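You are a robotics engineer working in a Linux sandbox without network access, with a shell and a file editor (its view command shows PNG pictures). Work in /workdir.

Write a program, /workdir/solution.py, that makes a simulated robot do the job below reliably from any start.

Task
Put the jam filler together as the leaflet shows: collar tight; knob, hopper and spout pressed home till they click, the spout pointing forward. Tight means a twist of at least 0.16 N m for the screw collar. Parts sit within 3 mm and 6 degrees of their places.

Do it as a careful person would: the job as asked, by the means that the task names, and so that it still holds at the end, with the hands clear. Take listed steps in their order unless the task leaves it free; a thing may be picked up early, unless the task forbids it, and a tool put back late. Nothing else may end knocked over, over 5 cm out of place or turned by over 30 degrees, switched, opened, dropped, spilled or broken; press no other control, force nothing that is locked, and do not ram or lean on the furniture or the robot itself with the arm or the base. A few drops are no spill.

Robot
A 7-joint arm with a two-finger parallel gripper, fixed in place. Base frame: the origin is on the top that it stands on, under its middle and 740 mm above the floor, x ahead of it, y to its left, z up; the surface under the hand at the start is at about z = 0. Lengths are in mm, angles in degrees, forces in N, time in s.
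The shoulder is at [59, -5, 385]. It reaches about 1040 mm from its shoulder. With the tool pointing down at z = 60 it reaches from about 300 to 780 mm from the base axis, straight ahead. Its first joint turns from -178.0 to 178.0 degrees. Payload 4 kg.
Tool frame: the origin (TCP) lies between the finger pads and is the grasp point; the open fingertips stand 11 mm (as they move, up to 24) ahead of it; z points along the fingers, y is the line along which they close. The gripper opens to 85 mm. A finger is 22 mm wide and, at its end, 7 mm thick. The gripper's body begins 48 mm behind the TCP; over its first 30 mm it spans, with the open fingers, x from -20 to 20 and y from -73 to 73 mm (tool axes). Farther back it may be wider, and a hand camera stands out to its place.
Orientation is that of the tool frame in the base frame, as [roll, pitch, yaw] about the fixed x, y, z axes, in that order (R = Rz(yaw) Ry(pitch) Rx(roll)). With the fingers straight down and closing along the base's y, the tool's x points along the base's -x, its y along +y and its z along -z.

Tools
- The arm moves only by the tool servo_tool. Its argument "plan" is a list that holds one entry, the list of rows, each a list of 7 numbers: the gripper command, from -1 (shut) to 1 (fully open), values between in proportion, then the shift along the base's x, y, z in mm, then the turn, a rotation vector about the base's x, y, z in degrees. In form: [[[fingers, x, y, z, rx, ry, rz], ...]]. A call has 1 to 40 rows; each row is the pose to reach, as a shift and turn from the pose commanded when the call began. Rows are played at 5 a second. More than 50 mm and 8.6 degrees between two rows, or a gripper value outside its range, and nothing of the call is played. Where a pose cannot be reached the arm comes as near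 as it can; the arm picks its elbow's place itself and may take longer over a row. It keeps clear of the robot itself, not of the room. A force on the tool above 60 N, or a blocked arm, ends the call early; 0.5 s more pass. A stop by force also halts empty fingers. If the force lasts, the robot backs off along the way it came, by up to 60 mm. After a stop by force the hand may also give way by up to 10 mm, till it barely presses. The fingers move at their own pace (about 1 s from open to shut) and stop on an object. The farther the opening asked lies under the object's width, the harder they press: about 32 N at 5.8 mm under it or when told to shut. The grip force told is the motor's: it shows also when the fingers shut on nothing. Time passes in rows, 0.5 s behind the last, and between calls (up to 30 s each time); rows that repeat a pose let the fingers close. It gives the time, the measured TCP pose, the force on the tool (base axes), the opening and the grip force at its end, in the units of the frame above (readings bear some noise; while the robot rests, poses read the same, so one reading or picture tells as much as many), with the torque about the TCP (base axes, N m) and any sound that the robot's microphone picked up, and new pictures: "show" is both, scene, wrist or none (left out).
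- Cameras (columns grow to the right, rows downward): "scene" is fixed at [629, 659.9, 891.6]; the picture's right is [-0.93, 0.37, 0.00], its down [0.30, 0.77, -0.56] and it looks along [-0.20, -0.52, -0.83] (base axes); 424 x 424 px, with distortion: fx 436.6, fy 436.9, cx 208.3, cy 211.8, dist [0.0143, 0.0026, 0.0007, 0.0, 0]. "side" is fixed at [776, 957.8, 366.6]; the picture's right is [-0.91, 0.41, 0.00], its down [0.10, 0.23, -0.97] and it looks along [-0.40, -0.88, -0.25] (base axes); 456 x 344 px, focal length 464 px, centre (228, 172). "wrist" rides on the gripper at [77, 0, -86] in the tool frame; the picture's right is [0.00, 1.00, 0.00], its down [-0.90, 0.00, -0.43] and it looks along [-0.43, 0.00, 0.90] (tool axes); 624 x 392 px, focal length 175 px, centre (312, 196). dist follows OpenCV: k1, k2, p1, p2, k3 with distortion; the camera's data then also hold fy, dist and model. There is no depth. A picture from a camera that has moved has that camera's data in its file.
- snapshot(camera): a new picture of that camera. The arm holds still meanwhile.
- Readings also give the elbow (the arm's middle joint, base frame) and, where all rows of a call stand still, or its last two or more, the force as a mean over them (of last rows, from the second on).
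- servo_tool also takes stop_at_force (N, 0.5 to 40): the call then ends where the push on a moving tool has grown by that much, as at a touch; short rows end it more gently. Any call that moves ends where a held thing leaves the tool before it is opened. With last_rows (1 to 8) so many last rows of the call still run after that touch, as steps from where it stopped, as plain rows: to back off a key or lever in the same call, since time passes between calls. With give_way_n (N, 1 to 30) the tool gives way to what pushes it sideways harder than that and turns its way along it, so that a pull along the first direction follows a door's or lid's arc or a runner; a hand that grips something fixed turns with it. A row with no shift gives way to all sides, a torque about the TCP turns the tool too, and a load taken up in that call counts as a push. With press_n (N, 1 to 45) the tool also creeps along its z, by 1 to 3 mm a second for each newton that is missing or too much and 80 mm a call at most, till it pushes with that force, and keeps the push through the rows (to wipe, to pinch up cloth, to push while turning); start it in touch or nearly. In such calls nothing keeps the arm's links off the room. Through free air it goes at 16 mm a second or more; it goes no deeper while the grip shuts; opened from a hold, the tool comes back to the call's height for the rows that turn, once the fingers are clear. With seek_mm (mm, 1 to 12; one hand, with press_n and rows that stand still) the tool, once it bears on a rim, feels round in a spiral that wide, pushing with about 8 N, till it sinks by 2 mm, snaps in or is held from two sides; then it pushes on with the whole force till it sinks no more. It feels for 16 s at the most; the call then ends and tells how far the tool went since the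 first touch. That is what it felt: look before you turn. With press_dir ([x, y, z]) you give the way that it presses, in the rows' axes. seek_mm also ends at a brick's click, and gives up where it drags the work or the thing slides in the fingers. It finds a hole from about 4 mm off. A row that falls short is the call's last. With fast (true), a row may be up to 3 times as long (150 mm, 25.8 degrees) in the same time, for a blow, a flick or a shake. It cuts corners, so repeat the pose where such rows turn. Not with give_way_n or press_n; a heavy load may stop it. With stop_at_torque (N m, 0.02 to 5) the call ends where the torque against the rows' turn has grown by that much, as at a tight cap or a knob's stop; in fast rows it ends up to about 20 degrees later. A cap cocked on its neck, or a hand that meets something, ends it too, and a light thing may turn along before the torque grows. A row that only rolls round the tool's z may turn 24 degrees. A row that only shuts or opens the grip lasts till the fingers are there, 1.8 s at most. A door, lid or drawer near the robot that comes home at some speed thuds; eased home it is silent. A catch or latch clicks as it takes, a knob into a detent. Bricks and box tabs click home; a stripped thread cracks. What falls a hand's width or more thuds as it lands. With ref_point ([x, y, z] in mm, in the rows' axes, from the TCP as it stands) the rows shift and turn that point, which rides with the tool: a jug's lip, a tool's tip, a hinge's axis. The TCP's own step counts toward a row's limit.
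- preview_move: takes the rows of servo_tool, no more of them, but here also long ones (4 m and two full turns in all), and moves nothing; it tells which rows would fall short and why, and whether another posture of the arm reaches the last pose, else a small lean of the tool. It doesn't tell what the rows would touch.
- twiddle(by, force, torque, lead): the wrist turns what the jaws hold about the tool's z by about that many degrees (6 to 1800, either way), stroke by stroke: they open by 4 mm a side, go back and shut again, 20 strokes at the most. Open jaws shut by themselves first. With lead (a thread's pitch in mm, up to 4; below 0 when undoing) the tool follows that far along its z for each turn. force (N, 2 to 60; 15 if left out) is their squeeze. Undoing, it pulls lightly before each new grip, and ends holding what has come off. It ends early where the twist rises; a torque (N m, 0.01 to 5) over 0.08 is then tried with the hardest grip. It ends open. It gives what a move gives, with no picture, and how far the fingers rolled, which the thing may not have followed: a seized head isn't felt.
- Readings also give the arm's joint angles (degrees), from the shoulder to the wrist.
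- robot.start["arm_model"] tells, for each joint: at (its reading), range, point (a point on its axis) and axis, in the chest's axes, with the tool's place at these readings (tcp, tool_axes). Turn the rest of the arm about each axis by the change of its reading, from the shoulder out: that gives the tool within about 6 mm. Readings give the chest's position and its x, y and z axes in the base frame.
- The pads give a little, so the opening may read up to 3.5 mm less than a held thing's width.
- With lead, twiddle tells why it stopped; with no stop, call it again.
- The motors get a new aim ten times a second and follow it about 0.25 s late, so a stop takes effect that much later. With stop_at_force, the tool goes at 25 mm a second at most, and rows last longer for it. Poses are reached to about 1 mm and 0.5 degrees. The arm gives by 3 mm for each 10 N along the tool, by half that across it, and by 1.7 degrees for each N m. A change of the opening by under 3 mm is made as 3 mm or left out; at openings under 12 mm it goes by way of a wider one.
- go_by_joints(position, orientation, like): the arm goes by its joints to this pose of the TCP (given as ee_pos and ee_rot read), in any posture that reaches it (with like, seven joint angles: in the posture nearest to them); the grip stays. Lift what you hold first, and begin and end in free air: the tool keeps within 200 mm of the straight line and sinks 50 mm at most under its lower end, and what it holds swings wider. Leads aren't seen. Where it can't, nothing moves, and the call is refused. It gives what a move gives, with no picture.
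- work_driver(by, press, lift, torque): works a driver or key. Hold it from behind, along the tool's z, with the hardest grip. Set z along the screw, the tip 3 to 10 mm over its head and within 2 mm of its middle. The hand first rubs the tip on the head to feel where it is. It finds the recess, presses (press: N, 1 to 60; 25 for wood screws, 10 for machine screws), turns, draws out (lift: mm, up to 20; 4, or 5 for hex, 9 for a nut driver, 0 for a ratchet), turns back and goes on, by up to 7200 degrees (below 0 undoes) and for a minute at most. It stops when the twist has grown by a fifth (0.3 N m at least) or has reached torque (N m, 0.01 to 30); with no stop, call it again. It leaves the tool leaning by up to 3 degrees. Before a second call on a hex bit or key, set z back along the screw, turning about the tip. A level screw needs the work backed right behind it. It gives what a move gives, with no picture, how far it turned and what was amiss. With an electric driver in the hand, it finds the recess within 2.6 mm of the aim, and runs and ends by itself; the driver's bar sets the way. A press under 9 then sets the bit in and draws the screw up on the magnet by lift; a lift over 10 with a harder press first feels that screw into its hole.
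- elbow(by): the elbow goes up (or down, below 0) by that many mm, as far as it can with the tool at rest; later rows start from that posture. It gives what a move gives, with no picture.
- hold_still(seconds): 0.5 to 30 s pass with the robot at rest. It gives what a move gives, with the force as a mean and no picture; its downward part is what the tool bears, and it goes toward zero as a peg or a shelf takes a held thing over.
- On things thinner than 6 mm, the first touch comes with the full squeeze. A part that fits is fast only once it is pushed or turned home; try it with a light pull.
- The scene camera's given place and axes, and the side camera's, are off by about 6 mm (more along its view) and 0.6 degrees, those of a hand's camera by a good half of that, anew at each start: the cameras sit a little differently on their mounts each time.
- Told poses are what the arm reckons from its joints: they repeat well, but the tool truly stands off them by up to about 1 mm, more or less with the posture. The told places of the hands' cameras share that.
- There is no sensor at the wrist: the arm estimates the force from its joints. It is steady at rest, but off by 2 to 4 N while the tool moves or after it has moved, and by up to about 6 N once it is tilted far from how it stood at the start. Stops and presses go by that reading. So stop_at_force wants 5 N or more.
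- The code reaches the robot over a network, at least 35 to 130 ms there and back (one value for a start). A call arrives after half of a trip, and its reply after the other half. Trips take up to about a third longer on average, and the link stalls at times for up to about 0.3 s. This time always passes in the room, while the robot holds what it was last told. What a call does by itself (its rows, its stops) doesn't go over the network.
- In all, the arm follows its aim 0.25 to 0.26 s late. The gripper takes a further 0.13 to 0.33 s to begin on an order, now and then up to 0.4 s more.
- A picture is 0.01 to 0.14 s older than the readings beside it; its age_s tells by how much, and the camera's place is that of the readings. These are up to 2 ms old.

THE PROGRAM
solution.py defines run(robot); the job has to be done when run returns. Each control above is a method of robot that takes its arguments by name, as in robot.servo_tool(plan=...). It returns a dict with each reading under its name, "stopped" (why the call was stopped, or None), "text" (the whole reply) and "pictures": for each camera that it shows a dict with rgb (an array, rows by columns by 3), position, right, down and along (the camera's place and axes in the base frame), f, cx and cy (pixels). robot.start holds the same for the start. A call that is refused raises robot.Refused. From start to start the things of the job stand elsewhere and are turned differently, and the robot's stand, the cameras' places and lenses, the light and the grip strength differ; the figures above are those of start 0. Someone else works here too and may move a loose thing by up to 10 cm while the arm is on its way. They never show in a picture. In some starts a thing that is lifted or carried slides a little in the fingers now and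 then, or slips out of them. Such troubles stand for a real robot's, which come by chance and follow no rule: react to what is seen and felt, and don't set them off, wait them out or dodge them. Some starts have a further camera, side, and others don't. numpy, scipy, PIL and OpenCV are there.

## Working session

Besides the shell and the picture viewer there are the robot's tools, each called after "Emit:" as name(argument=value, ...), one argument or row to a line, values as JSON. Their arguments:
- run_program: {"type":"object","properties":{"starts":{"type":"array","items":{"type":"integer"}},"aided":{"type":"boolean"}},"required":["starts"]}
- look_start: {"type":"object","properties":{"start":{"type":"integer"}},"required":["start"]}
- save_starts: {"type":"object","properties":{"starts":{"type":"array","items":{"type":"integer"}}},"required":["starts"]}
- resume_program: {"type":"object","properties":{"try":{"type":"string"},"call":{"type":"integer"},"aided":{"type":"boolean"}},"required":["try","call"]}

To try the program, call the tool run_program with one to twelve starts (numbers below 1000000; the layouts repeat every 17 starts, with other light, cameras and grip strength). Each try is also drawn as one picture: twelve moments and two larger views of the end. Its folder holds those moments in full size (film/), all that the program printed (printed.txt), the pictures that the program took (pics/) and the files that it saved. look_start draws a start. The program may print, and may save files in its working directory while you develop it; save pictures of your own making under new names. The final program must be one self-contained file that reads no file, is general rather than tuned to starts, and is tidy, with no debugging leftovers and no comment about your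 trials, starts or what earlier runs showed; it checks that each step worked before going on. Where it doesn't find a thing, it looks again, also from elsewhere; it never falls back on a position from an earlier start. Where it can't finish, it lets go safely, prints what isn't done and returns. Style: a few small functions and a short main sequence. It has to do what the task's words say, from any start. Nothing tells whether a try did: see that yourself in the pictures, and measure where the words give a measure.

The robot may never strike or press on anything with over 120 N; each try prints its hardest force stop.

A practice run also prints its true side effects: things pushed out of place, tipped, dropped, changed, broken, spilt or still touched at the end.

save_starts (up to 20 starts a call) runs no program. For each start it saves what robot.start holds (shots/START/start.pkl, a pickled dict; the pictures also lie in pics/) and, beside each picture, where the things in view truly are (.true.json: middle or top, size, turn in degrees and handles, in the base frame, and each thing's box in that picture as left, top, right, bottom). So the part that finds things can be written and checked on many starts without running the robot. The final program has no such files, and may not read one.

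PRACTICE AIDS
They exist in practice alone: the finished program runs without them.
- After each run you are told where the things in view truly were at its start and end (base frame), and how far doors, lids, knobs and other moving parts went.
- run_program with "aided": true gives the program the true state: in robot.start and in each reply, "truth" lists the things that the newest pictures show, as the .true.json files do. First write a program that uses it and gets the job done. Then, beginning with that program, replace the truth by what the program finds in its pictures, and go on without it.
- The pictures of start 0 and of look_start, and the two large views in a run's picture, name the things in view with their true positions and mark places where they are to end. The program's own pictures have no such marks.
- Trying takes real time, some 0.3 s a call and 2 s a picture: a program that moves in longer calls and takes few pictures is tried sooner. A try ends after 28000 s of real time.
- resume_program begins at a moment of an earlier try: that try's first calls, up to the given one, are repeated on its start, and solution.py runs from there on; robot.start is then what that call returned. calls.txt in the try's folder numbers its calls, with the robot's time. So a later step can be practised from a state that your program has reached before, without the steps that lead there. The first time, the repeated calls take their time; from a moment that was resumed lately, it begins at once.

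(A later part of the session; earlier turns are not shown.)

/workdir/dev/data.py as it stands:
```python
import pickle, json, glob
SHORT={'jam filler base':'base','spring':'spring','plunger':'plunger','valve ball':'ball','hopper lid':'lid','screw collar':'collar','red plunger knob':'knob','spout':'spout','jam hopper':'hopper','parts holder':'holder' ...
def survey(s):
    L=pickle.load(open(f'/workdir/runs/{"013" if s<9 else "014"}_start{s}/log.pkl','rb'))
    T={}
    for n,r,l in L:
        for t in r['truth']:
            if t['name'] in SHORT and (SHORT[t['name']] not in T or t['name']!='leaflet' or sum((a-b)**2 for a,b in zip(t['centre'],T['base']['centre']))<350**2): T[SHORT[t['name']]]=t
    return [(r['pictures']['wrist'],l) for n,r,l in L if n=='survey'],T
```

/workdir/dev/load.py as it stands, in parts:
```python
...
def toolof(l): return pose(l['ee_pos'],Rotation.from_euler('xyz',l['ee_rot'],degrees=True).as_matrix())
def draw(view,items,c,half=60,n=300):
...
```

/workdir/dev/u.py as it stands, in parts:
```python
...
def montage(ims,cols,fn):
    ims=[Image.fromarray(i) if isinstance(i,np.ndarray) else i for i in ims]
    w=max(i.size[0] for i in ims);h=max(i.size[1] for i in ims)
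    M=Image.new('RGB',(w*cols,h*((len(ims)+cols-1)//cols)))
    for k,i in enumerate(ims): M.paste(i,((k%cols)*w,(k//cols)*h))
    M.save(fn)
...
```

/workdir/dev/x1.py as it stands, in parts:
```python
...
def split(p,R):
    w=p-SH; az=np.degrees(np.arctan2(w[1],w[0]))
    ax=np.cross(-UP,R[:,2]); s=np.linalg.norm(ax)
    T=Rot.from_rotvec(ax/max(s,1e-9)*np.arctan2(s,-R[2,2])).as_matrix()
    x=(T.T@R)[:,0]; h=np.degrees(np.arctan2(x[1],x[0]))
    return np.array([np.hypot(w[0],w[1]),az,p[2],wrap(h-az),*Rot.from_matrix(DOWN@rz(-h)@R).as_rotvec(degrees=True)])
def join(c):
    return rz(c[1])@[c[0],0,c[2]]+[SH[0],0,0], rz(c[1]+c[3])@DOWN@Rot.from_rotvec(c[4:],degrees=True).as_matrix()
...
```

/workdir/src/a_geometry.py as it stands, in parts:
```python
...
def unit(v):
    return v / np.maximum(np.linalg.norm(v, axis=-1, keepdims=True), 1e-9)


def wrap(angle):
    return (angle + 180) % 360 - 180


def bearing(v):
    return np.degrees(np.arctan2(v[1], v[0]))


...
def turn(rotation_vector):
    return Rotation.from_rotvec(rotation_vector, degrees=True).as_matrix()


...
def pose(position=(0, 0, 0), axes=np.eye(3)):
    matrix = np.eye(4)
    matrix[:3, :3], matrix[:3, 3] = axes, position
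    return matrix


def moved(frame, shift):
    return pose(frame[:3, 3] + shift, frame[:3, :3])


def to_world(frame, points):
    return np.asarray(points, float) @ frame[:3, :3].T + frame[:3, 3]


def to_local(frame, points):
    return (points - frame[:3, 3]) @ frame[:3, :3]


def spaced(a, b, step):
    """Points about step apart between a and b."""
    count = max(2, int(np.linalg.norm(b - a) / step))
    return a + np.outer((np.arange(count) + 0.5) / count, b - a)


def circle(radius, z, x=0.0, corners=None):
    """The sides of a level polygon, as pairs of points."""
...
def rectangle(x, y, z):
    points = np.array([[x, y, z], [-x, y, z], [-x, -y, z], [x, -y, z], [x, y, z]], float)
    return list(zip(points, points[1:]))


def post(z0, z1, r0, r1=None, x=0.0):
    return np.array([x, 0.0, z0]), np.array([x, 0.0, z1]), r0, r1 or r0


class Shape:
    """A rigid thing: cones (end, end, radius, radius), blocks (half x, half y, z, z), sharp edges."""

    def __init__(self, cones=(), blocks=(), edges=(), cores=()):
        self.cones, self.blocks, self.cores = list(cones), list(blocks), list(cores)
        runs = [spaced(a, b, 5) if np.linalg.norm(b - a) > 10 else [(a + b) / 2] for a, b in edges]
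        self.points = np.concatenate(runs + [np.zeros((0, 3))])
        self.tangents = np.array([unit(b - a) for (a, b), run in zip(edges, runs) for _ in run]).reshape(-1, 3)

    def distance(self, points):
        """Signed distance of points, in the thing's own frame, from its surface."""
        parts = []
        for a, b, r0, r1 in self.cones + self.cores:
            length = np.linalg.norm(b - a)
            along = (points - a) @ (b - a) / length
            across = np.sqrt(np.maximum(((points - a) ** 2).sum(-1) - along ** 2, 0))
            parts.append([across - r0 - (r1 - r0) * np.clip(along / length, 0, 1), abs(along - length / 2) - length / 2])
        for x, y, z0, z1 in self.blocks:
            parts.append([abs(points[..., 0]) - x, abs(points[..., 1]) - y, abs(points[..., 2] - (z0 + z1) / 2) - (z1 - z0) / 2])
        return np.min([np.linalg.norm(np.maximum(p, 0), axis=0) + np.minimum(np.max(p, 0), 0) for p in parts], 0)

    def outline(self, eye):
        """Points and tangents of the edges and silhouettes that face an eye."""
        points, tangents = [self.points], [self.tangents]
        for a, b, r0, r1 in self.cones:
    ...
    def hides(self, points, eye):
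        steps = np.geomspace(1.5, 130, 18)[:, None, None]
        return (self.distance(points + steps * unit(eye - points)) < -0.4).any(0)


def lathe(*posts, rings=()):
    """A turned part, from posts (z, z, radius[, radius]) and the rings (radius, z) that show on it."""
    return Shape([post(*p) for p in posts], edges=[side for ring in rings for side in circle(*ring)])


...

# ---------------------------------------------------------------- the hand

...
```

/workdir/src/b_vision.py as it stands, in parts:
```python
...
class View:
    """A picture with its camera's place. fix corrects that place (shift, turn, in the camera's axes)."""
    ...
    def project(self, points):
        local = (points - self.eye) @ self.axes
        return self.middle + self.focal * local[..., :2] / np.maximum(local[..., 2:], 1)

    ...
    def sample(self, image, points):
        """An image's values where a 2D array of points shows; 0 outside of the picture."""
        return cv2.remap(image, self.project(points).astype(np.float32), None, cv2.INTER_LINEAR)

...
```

```bash
cd /workdir && cat src/b_vision.py && cat dev/load.py && cat dev/x1.py && cat dev/x2.py
```

```text
# ---------------------------------------------------------------- pictures

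class View:
    """A picture with its camera's place. fix corrects that place (shift, turn, in the camera's axes)."""

    def __init__(self, picture, tool=None, gap=None, fix=np.zeros(6)):
        self.picture, self.rgb, self.tool, self.gap = picture, picture["rgb"], tool, gap
        self.focal = np.array([picture["f"], picture.get("fy", picture["f"])])
        self.middle = np.array([picture["cx"], picture["cy"]]) - 0.5
        self.fields = {}
        self.correct(fix)

    def correct(self, fix):
        axes = np.c_[self.picture["right"], self.picture["down"], self.picture["along"]]
        self.eye, self.axes = self.picture["position"] + axes @ fix[:3], axes @ turn(fix[3:])
        hand = np.zeros(self.rgb.shape[:2], np.uint8)
        if self.tool is not None:
            for piece in finger_links(self.gap) + [bar((-38, -68), (38, -68), 40, 24)]:
                cv2.fillConvexPoly(hand, cv2.convexHull(self.project(to_world(self.tool, piece)).round().astype(np.int32)), 1)
        self.free = 1 - cv2.dilate(hand, np.ones((5, 5) if fix.any() else (17, 17), np.uint8)).astype(np.float32)

    def project(self, points):
        local = (points - self.eye) @ self.axes
        return self.middle + self.focal * local[..., :2] / np.maximum(local[..., 2:], 1)

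    def rays(self, pixels):
        return unit(np.c_[(pixels - self.middle) / self.focal, np.ones(len(pixels))] @ self.axes.T)

    def sample(self, image, points):
        """An image's values where a 2D array of points shows; 0 outside of the picture."""
        return cv2.remap(image, self.project(points).astype(np.float32), None, cv2.INTER_LINEAR)

    def edges(self, blur):
        """Edge strength times (cos, sin) of twice the edge normal's angle."""
        if blur not in self.fields:
            image = cv2.GaussianBlur(np.sqrt(self.rgb.astype(np.float32)), (0, 0), 0.6)
            dx, dy = cv2.Scharr(image, -1, 1, 0) / 32, cv2.Scharr(image, -1, 0, 1) / 32
            field = np.dstack([(dx * dx - dy * dy).mean(2), 2 * (dx * dy).mean(2)])
            strength = np.sqrt(np.linalg.norm(field, axis=2, keepdims=True)) + 1e-6
            field = field / strength / (strength + 0.5) * self.free[..., None]
            self.fields[blur] = cv2.GaussianBlur(field, (0, 0), blur) if blur else field
        return self.fields[blur]


def feature_matches(views):
    """For pairs of views, the pixels in which both show the same spot."""
    sift, found, pairs = cv2.SIFT_create(contrastThreshold=0.012), [], []
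    for view in views:
        keys, words = sift.detectAndCompute(cv2.cvtColor(view.rgb, cv2.COLOR_RGB2GRAY), view.free.astype(np.uint8))
        found.append((np.array([key.pt for key in keys]) - 0.25, words))
    for i, j in zip(*np.triu_indices(len(views), 1)):
        best = [(m.queryIdx, m.trainIdx) for m, n in cv2.BFMatcher().knnMatch(found[i][1], found[j][1], k=2)
                if m.distance < 0.75 * n.distance]
        if best and np.linalg.norm(views[i].eye - views[j].eye) > 40:
            first, second = np.array(best).T
            pairs.append((views[i], views[j], found[i][0][first], found[j][0][second]))
    return pairs


def triangulate(pairs, fix=np.zeros(6)):
    """Where the matched rays meet, by how many pixels they miss, and the sine between them."""
    rows = []
    for one, other, pixels, other_pixels in pairs:
        (p, a), (q, b) = [(v.eye + v.axes @ fix[:3], v.rays(uv) @ v.axes @ turn(fix[3:]).T @ v.axes.T)
                          for v, uv in ((one, pixels), (other, other_pixels))]
        normal, line = np.cross(a, b), unit(q - p)
        miss = one.focal[0] * (normal @ line) / np.sqrt((np.cross(a, line) ** 2 + np.cross(b, line) ** 2).sum(1))
        depth = (np.cross(q - p, b) * normal).sum(1) / np.maximum((normal ** 2).sum(1), 1e-9)
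        rows.append(np.c_[p + a * depth[:, None], np.where(depth > 80, miss, 99), np.linalg.norm(normal, axis=1)])
    rows = np.concatenate(rows)
    return rows[:, :3], rows[:, 3], rows[:, 4]


def calibrate(pairs):
    """The correction of the hand camera's place that makes matched rays meet, the top's spots at z = 0."""
    def misses(fix, good, on_top):
        points, miss, sine = triangulate(pairs, fix)
        return np.r_[miss[good], (points[:, 2] * sine)[on_top] * 0.3, fix / [4, 4, 4, 0.4, 0.4, 0.4] * 0.3]

    fix = np.zeros(6)
    for limit, band in ((5, 0), (1.5, 4), (1, 2.5)):
        points, miss, sine = triangulate(pairs, fix)
        good = abs(miss) < limit
        on_top = good & (abs(points[:, 2]) < band)
        fix = least_squares(misses, fix, loss="cauchy", f_scale=0.4, args=(good, on_top)).x
    return fix
import sys,glob,pickle,time
sys.path.insert(0,'/workdir/dev')
from data import *
from u import montage
for f in sorted(glob.glob('/workdir/src/*.py')): exec(compile(open(f).read(),f,'exec'))
def toolof(l): return pose(l['ee_pos'],Rotation.from_euler('xyz',l['ee_rot'],degrees=True).as_matrix())
def draw(view,items,c,half=60,n=300):
    import u
    p=dict(rgb=view.rgb,position=view.eye,right=view.axes[:,0],down=view.axes[:,1],along=view.axes[:,2],f=view.focal[0],cx=view.middle[0]+.5,cy=view.middle[1]+.5)
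    v=u.virt(p,c,half,n); im=v['rgb'].copy()
    for k,(sh,T) in enumerate(items):
        P,_=sh.outline(to_local(T,view.eye))
        for q in u.proj(v,to_world(T,P)): cv2.circle(im,(int(q[0]*8),int(q[1]*8)),6,[(0,255,0),(255,0,255),(255,255,0)][k%3],-1,cv2.LINE_AA,3)
    return im
import numpy as np, pickle
from scipy.spatial.transform import Rotation as Rot
UP=np.array([0,0,1.]); DOWN=np.diag([1.,-1,-1]); SH=np.array([60.,0,385])
def unit(v): v=np.asarray(v,float); return v/np.linalg.norm(v)
def rz(a): return Rot.from_euler('z',a,degrees=True).as_matrix()
def ry(a): return Rot.from_euler('y',a,degrees=True).as_matrix()
def rx(a): return Rot.from_euler('x',a,degrees=True).as_matrix()
def wrap(a): return (a+180)%360-180
def tip(g): return -32.7+np.sqrt(57**2-(g/2-5.9)**2)
def split(p,R):
    w=p-SH; az=np.degrees(np.arctan2(w[1],w[0]))
    ax=np.cross(-UP,R[:,2]); s=np.linalg.norm(ax)
    T=Rot.from_rotvec(ax/max(s,1e-9)*np.arctan2(s,-R[2,2])).as_matrix()
    x=(T.T@R)[:,0]; h=np.degrees(np.arctan2(x[1],x[0]))
    return np.array([np.hypot(w[0],w[1]),az,p[2],wrap(h-az),*Rot.from_matrix(DOWN@rz(-h)@R).as_rotvec(degrees=True)])
def join(c):
    return rz(c[1])@[c[0],0,c[2]]+[SH[0],0,0], rz(c[1]+c[3])@DOWN@Rot.from_rotvec(c[4:],degrees=True).as_matrix()
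class A:
    def __init__(s,robot):
        s.r=robot; s.g=robot.start['finger_gap']/42.5-1 if robot.start['grip_force']<5 else -1; s.g=min(1,s.g); s.upd(robot.start); s.log=[]
    def upd(s,r):
        s.last=r; s.p=np.array(r['ee_pos'],float); s.R=Rot.from_euler('xyz',r['ee_rot'],degrees=True).as_matrix(); return r
    def rows(s,rows,tag='',**k):
        rows=[[float(s.g),*map(float,r)] for r in rows]
        r=s.upd(s.r.servo_tool(plan=[rows],**k))
        if tag: s.tell(tag)
        return r
    def tell(s,tag):
        r=s.last
        extra=[l for l in r['text'].split('\n') if l.split(':')[0] not in ('clock','ee_pos','ee_rot','ft_force','ft_torque','finger_gap','grip_force','joint angles','elbow','chest position','chest axes',"joints allow a turn about the tool's z of")]
        print(tag,r['ee_pos'],'F',r['ft_force'],'T',r['ft_torque'],'gap',r['finger_gap'],r['grip_force'],' | '.join(e[:110] for e in extra if not e.startswith('mean')))
    def go(s,p,R=None,step=40,tag='',**k):
        R=s.R if R is None else R
        a,b=split(s.p,s.R),split(np.asarray(p,float),R)
        n=int(max(1,np.ceil((np.linalg.norm(p-s.p))*1.15/step),np.ceil((abs(b[1]+b[3]-a[1]-a[3])+np.linalg.norm(b[4:]-a[4:]))/7.5)))
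        poses=[join(a+(b-a)*(i+1)/n) for i in range(n)]; poses+=poses[-1:]*2
        p0,R0=s.p,s.R
        for i in range(0,len(poses),40):
            s.rows([[*(q-p0),*Rot.from_matrix(Q@R0.T).as_rotvec(degrees=True)] for q,Q in poses[i:i+40]],tag,**k)
            p0,R0=poses[i:i+40][-1]
    def fine(s,p,R=None):
        R=s.R if R is None else R
        for i in range(3):
            d=p-s.p; rv=Rot.from_matrix(R@s.R.T).as_rotvec(degrees=True)
            if np.linalg.norm(d)<.25 and np.linalg.norm(rv)<.2: break
            s.rows([[*d,*rv]]*2)
    def shift(s,d,step=20,tag='',**k):
        n=int(np.ceil(np.linalg.norm(d)/step)); return s.rows([[*(np.array(d)*(i+1)/n),0,0,0] for i in range(n)],tag,**k)
    def grip(s,w,tag=''):
        s.g=float(np.clip(w/42.5-1,-1,1)); return s.rows([[0]*6]*2,tag)
    def snap(s,name,cam='wrist'):
        r=s.r.snapshot(camera=cam); s.log.append((name,r,s.last)); pickle.dump(s.log,open('log.pkl','wb')); return r
    def truth(s):
        return {t['name']:t for t in s.last['truth']}
def down(h,t=0): return rz(h)@DOWN@ry(t)
B=np.array([512,37,0.]); RB=rz(-133); cyl=B+RB@[24.5,0,0]; H=20
def pick(a,xy,ztip,w,h=H,t=0,more=16):
    p=np.array([*xy,ztip+tip(w)])
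    a.go(np.array([*a.p[:2],260])); a.go(np.array([*xy,260]),down(h,t)); a.grip(w+more); a.go(p+[0,0,40]); a.fine(p+[0,0,40],down(h,t)); a.snap('over'); a.go(p,step=10); a.fine(p); a.grip(0,'grip'); a.go(p+[0,0,40],step=10); a.snap('held'); a.go(np.array([*xy,260]))
    return p[2]
def over(a,xy,z,h=H,t=0):
    a.go(np.array([xy[0],xy[1],max(260,z+20)]),down(h,t)); p=np.array([xy[0],xy[1],z]); a.go(p,step=20); a.fine(p,down(h,t)); a.snap('aim')
def show(a,*names):
    r=a.snap('done'); print([(t['name'][-7:],t['centre'],t['tilt'],t['yaw']) for t in r['truth'] if any(n in t['name'] for n in names)])
def let(a,w,*names):
    a.grip(w+10); a.shift([0,0,50]); show(a,*names)
import cv2
def reds(rgb):
    h,s,v=cv2.split(cv2.cvtColor(rgb,cv2.COLOR_RGB2HSV).astype(int))
    return (((h<5)|(h>168))&(s>125)&(v>45))|((h>102)&(h<122)&(s>150)&(v>70))
def centre(pic):
    X,Y=np.meshgrid(np.arange(-900,1000,5.),np.arange(-950,950,5.),indexing='ij')
    P=np.stack([X,Y,0*X+10],-1)-pic['position']; z=P@pic['along']
    u=pic['cx']+pic['f']*(P@pic['right'])/z; v=pic['cy']+pic['f']*(P@pic['down'])/z
    m=cv2.remap(reds(pic['rgb']).astype(np.float32),u.astype(np.float32),v.astype(np.float32),cv2.INTER_LINEAR)*(z>0)*(np.hypot(X-60,Y)<900)
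    m=cv2.GaussianBlur(m,(0,0),24); i=np.unravel_index(m.argmax(),m.shape)
    return np.array([X[i],Y[i],0])
def reach(p,R):
    return np.linalg.norm(p-R[:,2]*310-SH)
```

```bash
cd /workdir && cat dev/data.py dev/u.py && python -c "
import pickle
c=pickle.load(open('dev/cal2.pkl','rb'))
print(type(c),len(c)); print(type(c[0])); 
print(c[0].keys() if isinstance(c[0],dict) else [type(x) for x in c[0]])
exec(open('dev/load.py').read())
s,t=survey(2)
for k,v in t.items(): print(k,{a:b for a,b in v.items() if a not in ('name','box')})
"
```

```text
import pickle, json, glob
SHORT={'jam filler base':'base','spring':'spring','plunger':'plunger','valve ball':'ball','hopper lid':'lid','screw collar':'collar','red plunger knob':'knob','spout':'spout','jam hopper':'hopper','parts holder':'holder','leaflet':'leaflet','gingerbread chimney':'chimney'}
def survey(s):
    L=pickle.load(open(f'/workdir/runs/{"013" if s<9 else "014"}_start{s}/log.pkl','rb'))
    T={}
    for n,r,l in L:
        for t in r['truth']:
            if t['name'] in SHORT and (SHORT[t['name']] not in T or t['name']!='leaflet' or sum((a-b)**2 for a,b in zip(t['centre'],T['base']['centre']))<350**2): T[SHORT[t['name']]]=t
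    return [(r['pictures']['wrist'],l) for n,r,l in L if n=='survey'],T
import numpy as np, pickle, cv2
from PIL import Image, ImageDraw
def proj(pic,P):
    P=np.atleast_2d(np.asarray(P,float))-pic['position']
    z=P@pic['along']
    return np.c_[pic['cx']+pic['f']*(P@pic['right'])/z, pic['cy']+pic.get('fy',pic['f'])*(P@pic['down'])/z]
def montage(ims,cols,fn):
    ims=[Image.fromarray(i) if isinstance(i,np.ndarray) else i for i in ims]
    w=max(i.size[0] for i in ims);h=max(i.size[1] for i in ims)
    M=Image.new('RGB',(w*cols,h*((len(ims)+cols-1)//cols)))
    for k,i in enumerate(ims): M.paste(i,((k%cols)*w,(k//cols)*h))
    M.save(fn)
def virt(pic,c,half,n=300):
    """virtual upright camera looking at c; half = mm half-width at c. returns pic dict"""
    c=np.asarray(c,float); a=c-pic['position']; d=np.linalg.norm(a); a/=d
    ref=np.array([0,0,-1.]) if abs(a[2])<0.97 else -np.array(pic['down'])
    dn=ref-a*(ref@a); dn/=np.linalg.norm(dn); r=np.cross(dn,a)
    f=n/2*d/half
    u,v=np.meshgrid(np.arange(n)-n/2+.5,np.arange(n)-n/2+.5)
    P=pic['position']+a*f+u[...,None]*r+v[...,None]*dn
    q=proj(pic,P.reshape(-1,3)).reshape(n,n,2).astype(np.float32)-0.5
    im=cv2.remap(pic['rgb'],q[...,0],q[...,1],cv2.INTER_CUBIC)
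    return dict(rgb=im,position=pic['position'],along=a,down=dn,right=r,f=f,cx=n/2-.5,cy=n/2-.5)
def rz(a):
    c,s=np.cos(np.radians(a)),np.sin(np.radians(a)); return np.array([[c,-s,0],[s,c,0],[0,0,1.]])
def plane(pic,o,ex,ey,xr,yr,k=4,grid=10):
    """picture laid on a plane through o, with a mm grid on its border"""
    X,Y=np.meshgrid(np.arange(xr[0],xr[1],1/k),np.arange(yr[1],yr[0],-1/k))
    q=proj(pic,(np.asarray(o)+X[...,None]*ex+Y[...,None]*ey).reshape(-1,3)).reshape(*X.shape,2).astype(np.float32)-.5
    im=cv2.remap(pic['rgb'],q[...,0],q[...,1],cv2.INTER_CUBIC)
    for x in range(int(np.ceil(xr[0]/grid))*grid,int(xr[1]),grid):
        for y in range(int(np.ceil(yr[0]/grid))*grid,int(yr[1]),grid):
            cv2.circle(im,(int((x-xr[0])*k),int((yr[1]-y)*k)),1,(0,255,0) if x and y else (255,0,255),-1)
        cv2.putText(im,str(x),(int((x-xr[0])*k)-8,im.shape[0]-3),0,.33,(255,255,0))
    for y in range(int(np.ceil(yr[0]/grid))*grid,int(yr[1]),grid): cv2.putText(im,str(y),(0,int((yr[1]-y)*k)+3),0,.33,(255,255,0))
    return im
def tri(pics,uvs):
    A=np.zeros((3,3));b=np.zeros(3)
    for p,uv in zip(pics,uvs):
        r=p['along']+p['right']*(uv[0]-p['cx'])/p['f']+p['down']*(uv[1]-p['cy'])/p['f']; r/=np.linalg.norm(r)
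        M=np.eye(3)-np.outer(r,r);A+=M;b+=M@p['position']
    return np.linalg.solve(A,b)
<class 'list'> 28
<class 'dict'>
dict_keys(['position', 'right', 'down', 'along', 'f', 'cx', 'cy', 'age_s', 'rgb'])
base {'centre': [512.0, 37.0, 53.0], 'size': [200.0, 120.0, 105.0], 'yaw': -133.0, 'tilt': 0, 'foot_top_z': [0.0, 105.0]}
spring {'centre': [399.0, 178.0, 18.0], 'size': [24.0, 22.0, 36.0], 'yaw': -157.0, 'tilt': 0, 'foot_top_z': [0.0, 36.0]}
plunger {'centre': [340.0, -16.0, 42.0], 'size': [26.0, 26.0, 84.0], 'yaw': -50.0, 'tilt': 0, 'foot_top_z': [0.0, 84.0]}
ball {'centre': [430.0, -96.0, 9.0], 'size': [18.0, 18.0, 18.0], 'yaw': 115.0, 'tilt': 0, 'foot_top_z': [0.0, 18.0]}
lid {'centre': [470.0, 218.0, 17.0], 'size': [92.0, 92.0, 34.0], 'yaw': 45.0, 'tilt': 0, 'foot_top_z': [0.0, 34.0]}
collar {'centre': [373.0, 107.0, 9.0], 'size': [49.0, 49.0, 17.0], 'yaw': 21.0, 'tilt': 0, 'foot_top_z': [0.0, 17.0]}
knob {'centre': [318.0, -84.0, 14.0], 'size': [38.0, 38.0, 28.0], 'yaw': 166.0, 'tilt': 0, 'foot_top_z': [0.0, 28.0]}
spout {'centre': [509.0, 317.0, 7.0], 'size': [20.0, 76.0, 58.0], 'yaw': -57.0, 'tilt': 90, 'foot_top_z': [-7.0, 22.0]}
hopper {'centre': [696.0, 136.0, 60.0], 'size': [89.0, 89.0, 100.0], 'yaw': 45.0, 'tilt': 0, 'foot_top_z': [10.0, 110.0]}
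holder {'centre': [643.0, 188.0, 13.0], 'size': [64.0, 230.0, 25.0], 'yaw': -135.0, 'tilt': 0, 'foot_top_z': [0.0, 25.0]}
leaflet {'centre': [626.0, -175.0, 133.0], 'size': [420.0, 193.0, 265.0], 'yaw': -135.0, 'tilt': 0, 'foot_top_z': [0.0, 265.0]}
```

View /workdir/start0/pics/000_scene.png

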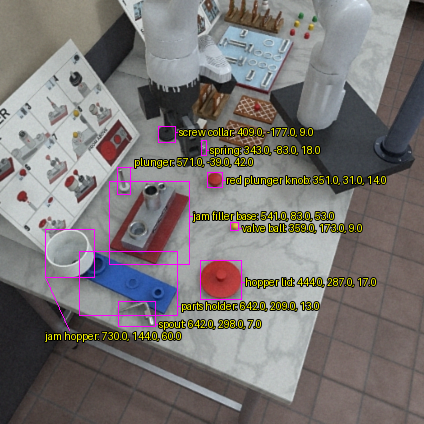

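```bash
cd /workdir && cat > dev/ov.py <<'E'
exec(open('/workdir/dev/load.py').read())
C=pickle.load(open('/workdir/dev/cal2.pkl','rb'))
S,T=survey(2)
def tp(T,n):
    t=T[n]; return pose([t['centre'][0],t['centre'][1],t['foot_top_z'][0]],turn(Z*t['yaw']))
ims=[]
for n,i,h in [('lid',5,55),('spring',6,28),('collar',7,35),('collar',8,35),('plunger',9,50),('knob',10,30),('hopper',15,75),('hopper',16,75)]:
    v=View(C[i]); ims.append(draw(v,[(SHAPES[n],tp(T,n))],T[n]['centre'],h,300))
montage(ims,4,'/workdir/v/a.png')
E
python dev/ov.py
```

```text
(no output)
```

View /workdir/v/a.png

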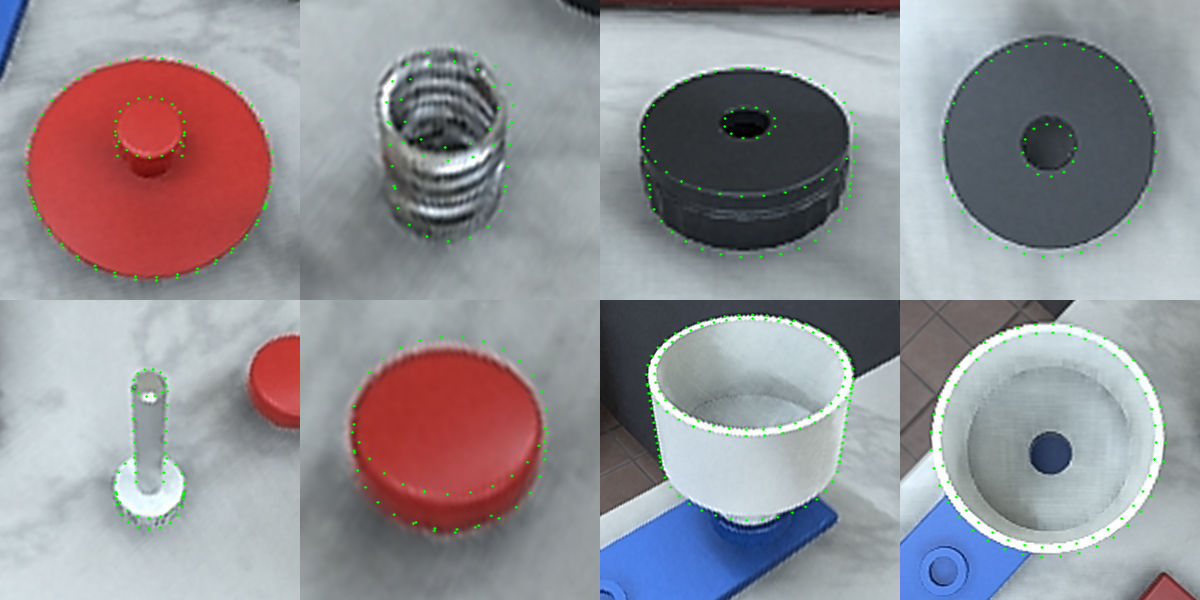

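```bash
cd /workdir && cat > dev/ov.py <<'E'
exec(open('/workdir/dev/load.py').read())
ims=[]
for s in range(17):
    S,T=survey(s)
    b=T['base']; print(s,'base',b['centre'][:2],b['yaw'],'az',round(bearing(np.array(b['centre'])-[60,0,0])),'spout',T['spout']['centre'],T['spout']['tilt'],'hopper',T['hopper']['centre'])
    if s in (0,1,3,5,7,8,9,13,16): ims.append(cv2.resize(S[0][0]['rgb'],(416,261),interpolation=cv2.INTER_AREA))
montage(ims,3,'/workdir/v/a.png')
E
python dev/ov.py
```

```text
0 base [541.0, 83.0] -134.0 az 10 spout [642.0, 298.0, 7.0] 81 hopper [730.0, 144.0, 60.0]
1 base [322.0, 559.0] -91.0 az 65 spout [211.0, 731.0, 13.0] 90 hopper [362.0, 739.0, 60.0]
2 base [512.0, 37.0] -133.0 az 5 spout [509.0, 317.0, 7.0] 90 hopper [696.0, 136.0, 60.0]
3 base [321.0, -352.0] -177.0 az -53 spout [318.0, -440.0, 12.0] 109 hopper [505.0, -390.0, 60.0]
4 base [576.0, 95.0] -135.0 az 10 spout [589.0, 263.0, 7.0] 90 hopper [739.0, 187.0, 60.0]
5 base [548.0, 106.0] 44.0 az 12 spout [676.0, 44.0, 7.0] 90 hopper [761.0, 176.0, 60.0]
6 base [483.0, 23.0] -138.0 az 3 spout [584.0, 320.0, 7.0] 90 hopper [689.0, 115.0, 60.0]
7 base [265.0, -650.0] 140.0 az -72 spout [347.0, -433.0, 7.0] 90 hopper [394.0, -814.0, 50.0]
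8 base [365.0, 540.0] -114.0 az 61 spout [128.0, 514.0, 7.0] 90 hopper [342.0, 744.0, 60.0]
9 base [586.0, -377.0] 165.0 az -36 spout [738.0, -147.0, 8.0] 96 hopper [796.0, -269.0, 60.0]
10 base [647.0, 237.0] -135.0 az 22 spout [440.0, 362.0, 7.0] 90 hopper [810.0, 329.0, 60.0]
11 base [520.0, 29.0] -136.0 az 4 spout [538.0, 322.0, 7.0] 90 hopper [699.0, 120.0, 60.0]
12 base [298.0, 623.0] -87.0 az 69 spout [131.0, 815.0, 11.0] 81 hopper [275.0, 792.0, 60.0]
13 base [315.0, 483.0] -88.0 az 62 spout [393.0, 733.0, -13.0] 90 hopper [390.0, 655.0, 60.0]
14 base [340.0, 375.0] -90.0 az 53 spout [107.0, 544.0, 10.0] 105 hopper [344.0, 596.0, 60.0]
15 base [624.0, -290.0] 177.0 az -27 spout [628.0, -404.0, 9.0] 98 hopper [840.0, -296.0, 60.0]
16 base [344.0, 554.0] -93.0 az 63 spout [193.0, 811.0, 7.0] 90 hopper [414.0, 763.0, 60.0]
```

View /workdir/v/a.png

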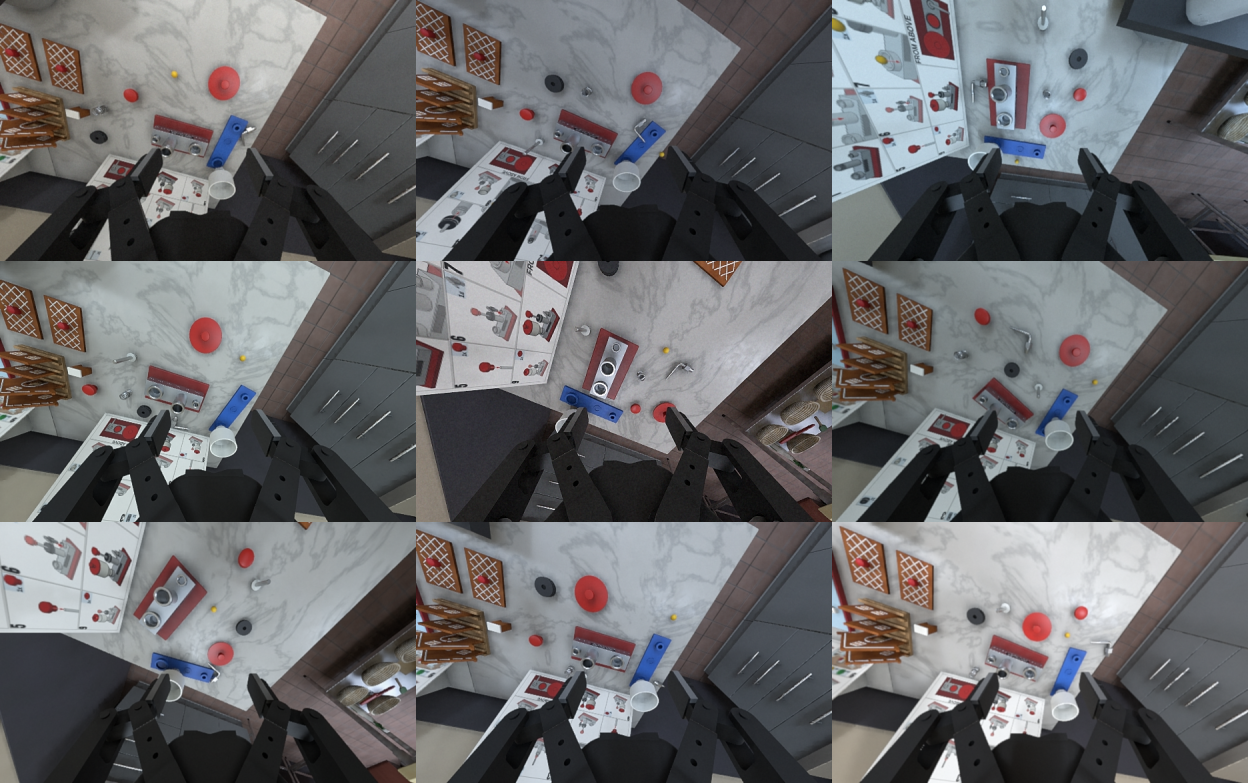

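```bash
cd /workdir && cat > dev/ov.py <<'E'
exec(open('/workdir/dev/load.py').read())
C=pickle.load(open('/workdir/dev/cal2.pkl','rb'))
S,T=survey(2)
def tp(T,n):
    t=T[n]; return pose([t['centre'][0],t['centre'][1],t['foot_top_z'][0]],turn(Z*t['yaw']))
ims=[]
for n,i,h in [('base',11,110),('base',12,110),('holder',17,120)]:
    v=View(C[i]); ims.append(draw(v,[(SHAPES[n],tp(T,n))],T[n]['centre'],h,500))
montage(ims,3,'/workdir/v/a.png')
E
python dev/ov.py
```

```text
(no output)
```

View /workdir/v/a.png

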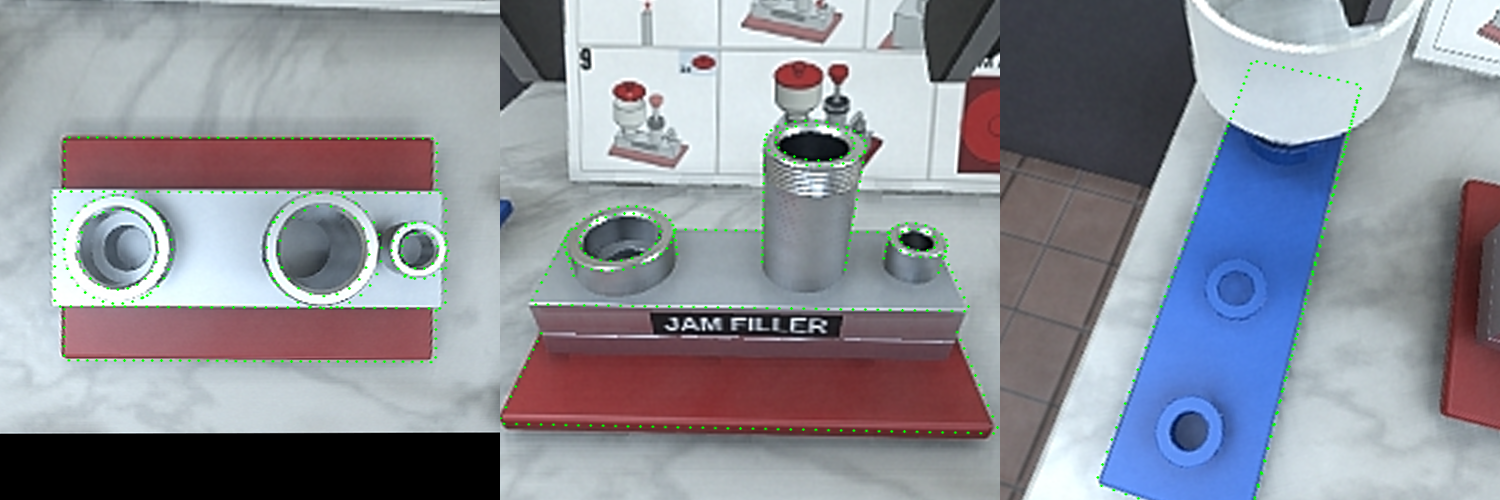

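```bash
cd /workdir && python - <<'E'
s=open('src/a_geometry.py').read()
old=s[s.index("class Shape:"):s.index("    def distance(self")]
new='''class Shape:
    """A rigid thing of cones (end, end, radius, radius) and blocks (half x, half y, z, z).

    Its sharp edges show in pictures; cores are cones that show by no outline of their own.
    """

    def __init__(self, colour, heart, cones=(), blocks=(), edges=(), cores=(), spots=(), round=False):
        self.colour, self.heart, self.round = colour, np.array(heart, float), round
        self.cones, self.blocks, self.cores = list(cones), list(blocks), list(cores)
        runs = [spaced(a, b, 5) if np.linalg.norm(b - a) > 10 else [(a + b) / 2] for a, b in edges]
        self.points = np.concatenate(runs)
        self.tangents = np.array([unit(b - a) for (a, b), run in zip(edges, runs) for _ in run])
        self.spots = np.array(spots, float) if len(spots) else np.concatenate([spaced(a, b, 8) for a, b, _, _ in self.cones])
        self.skin = np.concatenate([self.points] + [tube(*cone) for cone in self.cones])
        self.size = np.linalg.norm(self.skin - self.heart, axis=1).max()

'''
s=s.replace(old,new)
s=s.replace('''class Shape:''','''def tube(a, b, r0, r1):
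    """Points all over a cone's side."""
    axis = unit(b - a)
    first = unit(np.cross(axis, [0.6, 0.5, 0.1]))
    spokes = np.array([turn(axis * angle) @ first for angle in np.linspace(0, 360, int(max(r0, r1) / 2) + 7)[1:]])
    return np.concatenate([a + (b - a) * t + spokes * (r0 + (r1 - r0) * t)
                           for t in np.linspace(0, 1, int(np.linalg.norm(b - a) / 12) + 2)])


def all_directions(count):
    z, angle = np.linspace(-1, 1, count + 2)[1:-1], np.arange(count) * 2.39996
    return np.c_[np.sqrt(1 - z * z) * np.cos(angle), np.sqrt(1 - z * z) * np.sin(angle), z]


DIRECTIONS = all_directions(300)


class Shape:''',1)
old=s[s.index("def lathe("):s.index("# ---------------------------------------------------------------- the hand")]
new='''    @cached_property
    def sketches(self):
        """The outline from each of DIRECTIONS, thinned to 48 points and their tangents."""
        outlines = [np.array(self.outline(self.heart + 350 * direction)) for direction in DIRECTIONS]
        return np.array([o[:, np.linspace(0, o.shape[1] - 1, 48).round().astype(int)] for o in outlines], np.float32)


def lathe(colour, *posts, rings):
    """A turned part, from posts (z, z, radius[, radius]) and the rings (radius, z) that show on it."""
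    return Shape(colour, (0, 0, posts[-1][1] / 2), [post(*p) for p in posts],
                 edges=[side for ring in rings for side in circle(*ring)], round=True)


def spout_shape():
    bend = np.array([[0, 0, 33], [0, 0, 44], [0, -2.9, 51.1], [0, -10, 54], [0, -35, 54], [0, -64.5, 54]], float)
    radii = [4, 4, 4, 4, 4, 2.3]
    low, high = circle(11.55, 17, corners=6), circle(11.55, 33, corners=6)
    return Shape("grey", (0, 0, 25), [post(0, 17, 7)] + list(zip(bend, bend[1:], radii, radii[1:])), cores=[post(17, 33, 10.3)],
                 edges=circle(6.5, 0) + low + high + [(a[0], b[0]) for a, b in zip(low, high)])


def base_shape():
    mouths = [(23, 60, -56), (17, 60, -56), (18.5, 105, 24), (14.5, 105, 24), (12, 60, 72), (7.7, 60, 72)]
    return Shape("red", (0, 0, 10), [post(44, 60, 23, x=-56), post(44, 105, 18.5, x=24), post(44, 60, 12, x=72)],
                 [(100, 60, 0, 10), (90, 26.5, 10, 44)],
                 rectangle(100, 60, 0) + rectangle(100, 60, 9) + rectangle(90, 26.5, 44)
                 + [side for mouth in mouths for side in circle(*mouth)],
                 spots=[(x, y, 10) for x in range(-90, 91, 30) for y in (-50, 50)])


def holder_shape():
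    return Shape("blue", (0, 0, 10), blocks=[(32, 115, 0, 10)], edges=rectangle(32, 115, 10) + rectangle(32, 115, 0),
                 spots=[(x, y, 10) for x in (-22, 22) for y in range(-100, 101, 40)])


# Places on the filler's base, whose front faces its -y: x, and z of the mouth.
HOPPER_SOCKET, BARREL, SPOUT_SOCKET = (-56, 60), (24, 105), (72, 60)

SHAPES = {
    "base": base_shape(),
    "holder": holder_shape(),
    "spring": lathe("grey", (0, 36, 11), rings=[(11, 36), (8.5, 36), (11, 0)]),
    "plunger": lathe("grey", (0, 12, 13), (12, 84, 5), rings=[(13, 0), (13, 12), (4.5, 84)]),
    "collar": lathe("black", (0, 17, 24), rings=[(24, 0), (23.7, 17), (5.8, 17)]),
    "knob": lathe("red", (0, 16, 9), (16, 28, 19), rings=[(9, 0), (18.5, 16), (18.5, 27.5)]),
    "spout": spout_shape(),
    "ball": lathe("yellow", (2.6, 9, 6.4, 9.3), (9, 15.4, 9.3, 6.4), rings=[(8.5, 12), (8.5, 6)]),
    "hopper": lathe("grey", (0, 24, 16), (24, 46, 17, 44.5), (46, 100, 44.5), rings=[(44.5, 100), (41, 100), (44.5, 46)]),
    "lid": lathe("red", (0, 7, 39), (7, 11, 46), (11, 27, 8), (27, 34, 12), rings=[(45.5, 7), (45.5, 11), (12, 34)]),
}


'''
s=s.replace("        return (self.distance(points + steps * unit(eye - points)) < -0.4).any(0)\n\n\n"+old,"        return (self.distance(points + steps * unit(eye - points)) < -0.4).any(0)\n\n"+new)
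s=s.replace("import cv2\n","from functools import cached_property\n\nimport cv2\n",1)
open('src/a_geometry.py','w').write(s)

s=open('src/b_vision.py').read()
old=s[s.index("def feature_matches"):]
s=s.replace("        return self.fields[blur]\n\n\n",'''        return self.fields[blur]

    def paint(self, colour):
        """Where the picture has that colour."""
        if colour not in self.fields:
            image = cv2.GaussianBlur(self.rgb.astype(np.float32), (0, 0), 0.7) + 4
            pale = image[(image.min(2) > 0.7 * image.max(2)) & (image.mean(2) > np.percentile(image.mean(2), 60))]
            r, g, b = cv2.split(image / np.median(pale, 0) if len(pale) else image / 160)
            most, least = np.maximum.reduce([r, g, b]), np.minimum.reduce([r, g, b])
            masks = {"red": (r > 1.6 * g) & (g < 1.35 * b), "yellow": (g > 1.6 * b) & (g > 0.6 * r) & (r > 0.5),
                     "blue": b > 1.6 * r, "black": (most < 0.62) & (most < 1.6 * least), "grey": most < 1.6 * least}
            self.fields.update({name: (mask * self.free).astype(np.float32) for name, mask in masks.items()})
        return self.fields[colour]


''')
open('src/b_vision.py','w').write(s)
E
cat > src/c_find.py <<'E'


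# ---------------------------------------------------------------- finding parts

def batch(frames, points):
    """Points, one set for all frames or one for each, in the world."""
    return points @ frames[:, :3, :3].transpose(0, 2, 1) + frames[:, None, :3, 3]


def edge_match(view, points, tangents, blur):
    """How well each row of outline points lies on the picture's edges, and how much of it is in sight."""
    pixels = view.project(points)
    du, dv = np.moveaxis(unit(view.project(points + tangents) - pixels), -1, 0)
    pixels = pixels.astype(np.float32)
    field, free = (cv2.remap(image, pixels, None, cv2.INTER_LINEAR) for image in (view.edges(blur), view.free))
    return (field[..., 0] * (dv * dv - du * du) - field[..., 1] * 2 * du * dv).mean(1), free.mean(1)


def paint_match(shape, frames, views):
    spots = batch(frames, shape.spots)
    painted = sum(view.sample(view.paint(shape.colour), spots).mean(1) for view in views)
    return np.minimum(painted / (sum(view.sample(view.free, spots).mean(1) for view in views) + 0.1) / 0.6, 1)


def rough_match(shape, frames, views, blur):
    """The evidence for a shape at each of many frames."""
    matches = []
    for view in views:
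        eyes = ((view.eye - frames[:, None, :3, 3]) @ frames[:, :3, :3])[:, 0] - shape.heart
        sketch = shape.sketches[(eyes @ DIRECTIONS.T).argmax(1)]
        matches.append(edge_match(view, batch(frames, sketch[:, 0]), sketch[:, 1] @ frames[:, :3, :3].transpose(0, 2, 1), blur))
    match, sight = np.sum(matches, 0)
    return match / (sight + 0.15 * len(views)) * paint_match(shape, frames, views)


def nudged(shape, frame, steps):
    """The frame after each of some steps: shifts, and turns about the shape's heart."""
    frames, heart = np.tile(frame, (len(steps), 1, 1)), to_world(frame, shape.heart)
    frames[:, :3, :3] = turn(steps[:, 3:]) @ frame[:3, :3]
    frames[:, :3, 3] = heart + steps[:, :3] - frames[:, :3, :3] @ shape.heart
    return frames


def fit(shape, frame, views, freedom, blurs=(2, 1.5, 1, 1, 0.7, 0.7, 0.7, 0.7)):
    """The best frame nearby and its evidence. Each row of freedom is a likely step (shift, turn)."""
    random, spread = np.random.default_rng(0), np.eye(len(freedom))
    for blur in blurs:
        draws = random.multivariate_normal(np.zeros(len(freedom)), spread, 30 * len(freedom))
        draws = np.r_[draws[:1] * 0, draws, -draws]
        frames, matches = nudged(shape, frame, draws @ freedom), []
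        for view in views:
            points, tangents = shape.outline(to_local(frame, view.eye))
            matches.append(edge_match(view, batch(frames, points), tangents @ frames[:, :3, :3].transpose(0, 2, 1), blur))
        match, sight = np.sum(matches, 0)
        score = match / (sight[0] + 0.15 * len(views))
        best = draws[np.argsort(-score)[:len(draws) // 8]]
        frame, spread = nudged(shape, frame, best.mean(0, keepdims=True) @ freedom)[0], np.cov(best.T) + 0.15 * spread
    return frame, score.max() * paint_match(shape, frame[None], views)[0]


def freedom_of(shape, frame, resting):
    """The steps open to a part that rests on a level top, or that lies anyhow."""
    swing = np.degrees(3 / shape.size)
    steps = np.diag([3, 3, 3, swing, swing, swing])
    if resting:
        return steps[[0, 1] if shape.round and abs(frame[2, 2]) > 0.99 else [0, 1, 5]]
    return np.r_[steps[:3], np.c_[np.zeros((3, 3)), swing * frame[:3, :3].T][:2 if shape.round else 3]]


def rests(name, fallen):
    """The frames in which a part may rest with its heart above the origin."""
    shape = SHAPES[name]
    if name == "spout":
        poses = [turn(side * 90 * Y) @ turn(side * 7 * Z) for side in (-1, 1)]
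    else:
        poses = [turn(tilt * Y) for tilt in (TUMBLED[name] if fallen else [0])]
    frames = []
    for axes in poses:
        for yaw in [0] if shape.round and abs(axes[2, 2]) > 0.99 else np.arange(0, 360, 12 if shape.size < 100 else 6):
            turned = turn(yaw * Z) @ axes
            frames.append(pose(-(turned @ shape.heart) * [1, 1, 0] - (shape.skin @ turned[2]).min() * Z, turned))
    return frames + [moved(frame, 10 * Z) for frame in frames if name == "hopper"]


TUMBLED = {"spring": [90], "plunger": [96], "collar": [180, 90], "knob": [180, 58], "ball": [0], "hopper": [180, 90],
           "lid": [180, 130], "base": [0], "holder": [0]}


def likely_places(shape, views, centre, reach):
    """Places near centre where the pictures show the shape's colour or, for a grey one, edges."""
    step = np.clip(shape.size / 8, 3, 6)
    grid = np.stack(np.meshgrid(*[np.arange(-reach, reach + 1, step)] * 2, [0]), -1)[:, :, 0] + centre * [1, 1, 0]
    height = shape.heart[2] if shape.round else 10
    clues = [np.linalg.norm(view.edges(0), axis=2) if shape.colour == "grey" else view.paint(shape.colour) for view in views]
    clue = sum(view.sample(image, grid + height * Z) for view, image in zip(views, clues))
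    clue = cv2.GaussianBlur(clue / (sum(view.sample(view.free, grid + height * Z) for view in views) + 0.3), (0, 0), 2)
    return grid.reshape(-1, 3), clue.ravel()


def search(name, views, centre, reach, fallen=False):
    """Where a part rests within reach of centre: frames with their evidence, the best first."""
    shape, attitudes = SHAPES[name], np.array(rests(name, fallen))
    places, clue = likely_places(shape, views, centre, reach)
    places = places[np.argsort(-clue)[:min(30000, 120000 // len(attitudes))]]
    frames = np.tile(attitudes[:, None], (1, len(places), 1, 1))
    frames[..., :3, 3] += places
    scores = np.concatenate([rough_match(shape, some, views, 1.5) for some in frames])
    frames, found = frames.reshape(-1, 4, 4), []
    hearts = batch(frames, shape.heart[None])[:, 0]
    for _ in range(5):
        best = scores.argmax()
        found.append(fit(shape, frames[best], views, freedom_of(shape, frames[best], True)))
        alike = (frames[:, :3, :3] * frames[best, :3, :3]).sum((1, 2)) > 2.5
        scores[alike & (np.linalg.norm(hearts - hearts[best], axis=1) < 10 + shape.size / 4)] = -1
    return sorted(found, key=lambda item: -item[1])
E
cat > dev/t1.py <<'E'
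exec(open('/workdir/dev/load.py').read())
FIX=pickle.load(open('/workdir/dev/fix.pkl','rb'))
def centre_of(n,F):
    sk=SHAPES[n].skin; return to_world(F,(sk.min(0)+sk.max(0))/2)
names=sys.argv[2].split(',') if len(sys.argv)>2 else list(SHAPES)
for s in eval(sys.argv[1]):
    S,T=survey(s); V=[View(p,toolof(l),l['finger_gap'],FIX[s]) for p,l in S]
    c=np.mean([l['ee_pos'] for p,l in S],0); out=[]
    for n in names:
        t=time.time(); r=search(n,V,c,420); 
        e=[np.linalg.norm((centre_of(n,F)-T[n]['centre'])[:2]) for F,_ in r]
        wrong=max([sc for (F,sc),d in zip(r,e) if d>12]+[0])
        out.append(f"{n[:4]} {e[0]:.1f} {r[0][1]:.2f}/{wrong:.2f}"+(f" y{wrap(bearing(r[0][0][:3,0])-T[n]['yaw']):.0f}" if n=='base' else '')+(f" {time.time()-t:.0f}s" if s==0 else ''))
    print(s,' | '.join(out),flush=True)
E
python dev/t1.py "[0,2]"
```

```text
0 base 5.7 0.21/0.09 y-6 9s | hold 1.0 0.38/0.28 6s | spri 164.4 0.15/0.15 2s | plun 2.3 0.27/0.15 2s | coll 3.8 0.42/0.09 2s | knob 4.7 0.41/0.18 2s | spou 493.1 0.22/0.22 7s | ball 2.4 0.34/0.15 2s | hopp 2.2 0.41/0.10 3s | lid 2.2 0.41/0.19 2s
2 base 6.3 0.22/0.16 y-6 | hold 1.3 0.43/0.35 | spri 2.2 0.17/0.17 | plun 0.3 0.28/0.14 | coll 1.7 0.51/0.11 | knob 2.7 0.38/0.17 | spou 534.3 0.24/0.24 | ball 1.0 0.33/0.08 | hopp 1.3 0.45/0.10 | lid 1.0 0.44/0.16
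```

```bash
cd /workdir && python - <<'E'
s=open('src/c_find.py').read()
s=s.replace("np.cov(best.T) + 0.15 * spread","best.T @ best / len(best) + 0.1 * spread")
s=s.replace("(0, 0), 2)\n    return grid","(0, 0), max(2, shape.size / 16))\n    return grid")
s=s.replace("blurs=(2, 1.5, 1, 1, 0.7, 0.7, 0.7, 0.7)","blurs=(2, 2, 1, 1, 1, 0.6, 0.6, 0.6, 0.6, 0.6)")
open('src/c_find.py','w').write(s)
E
cat > dev/t2.py <<'E'
exec(open('/workdir/dev/load.py').read())
FIX=pickle.load(open('/workdir/dev/fix.pkl','rb'))
ims=[]
for s in eval(sys.argv[1]):
    S,T=survey(s); V=[View(p,toolof(l),l['finger_gap'],FIX[s]) for p,l in S]
    for n in sys.argv[2].split(','):
        c=np.array(T[n]['centre']); r=search(n,V,c,24 if n=='spout' else 9); F,sc=r[0]
        print(s,n,[round(x[1],2) for x in r])
        ims+=[draw(v,[(SHAPES[n],F)],c,50,200) for v in V]
montage(ims,6,'/workdir/v/a.png')
E
python dev/t2.py "[0,2]" spring,spout
```

```text
0 spring [np.float64(0.14), np.float64(0.14), np.float64(0.14), np.float64(0.14), np.float64(0.14)]
0 spout [np.float64(0.21), np.float64(0.17), np.float64(0.16), np.float64(0.13), np.float64(0.12)]
2 spring [np.float64(0.17), np.float64(0.17), np.float64(0.17), np.float64(0.17), np.float64(0.17)]
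2 spout [np.float64(0.25), np.float64(0.14), np.float64(0.12), np.float64(0.12), np.float64(0.12)]
```

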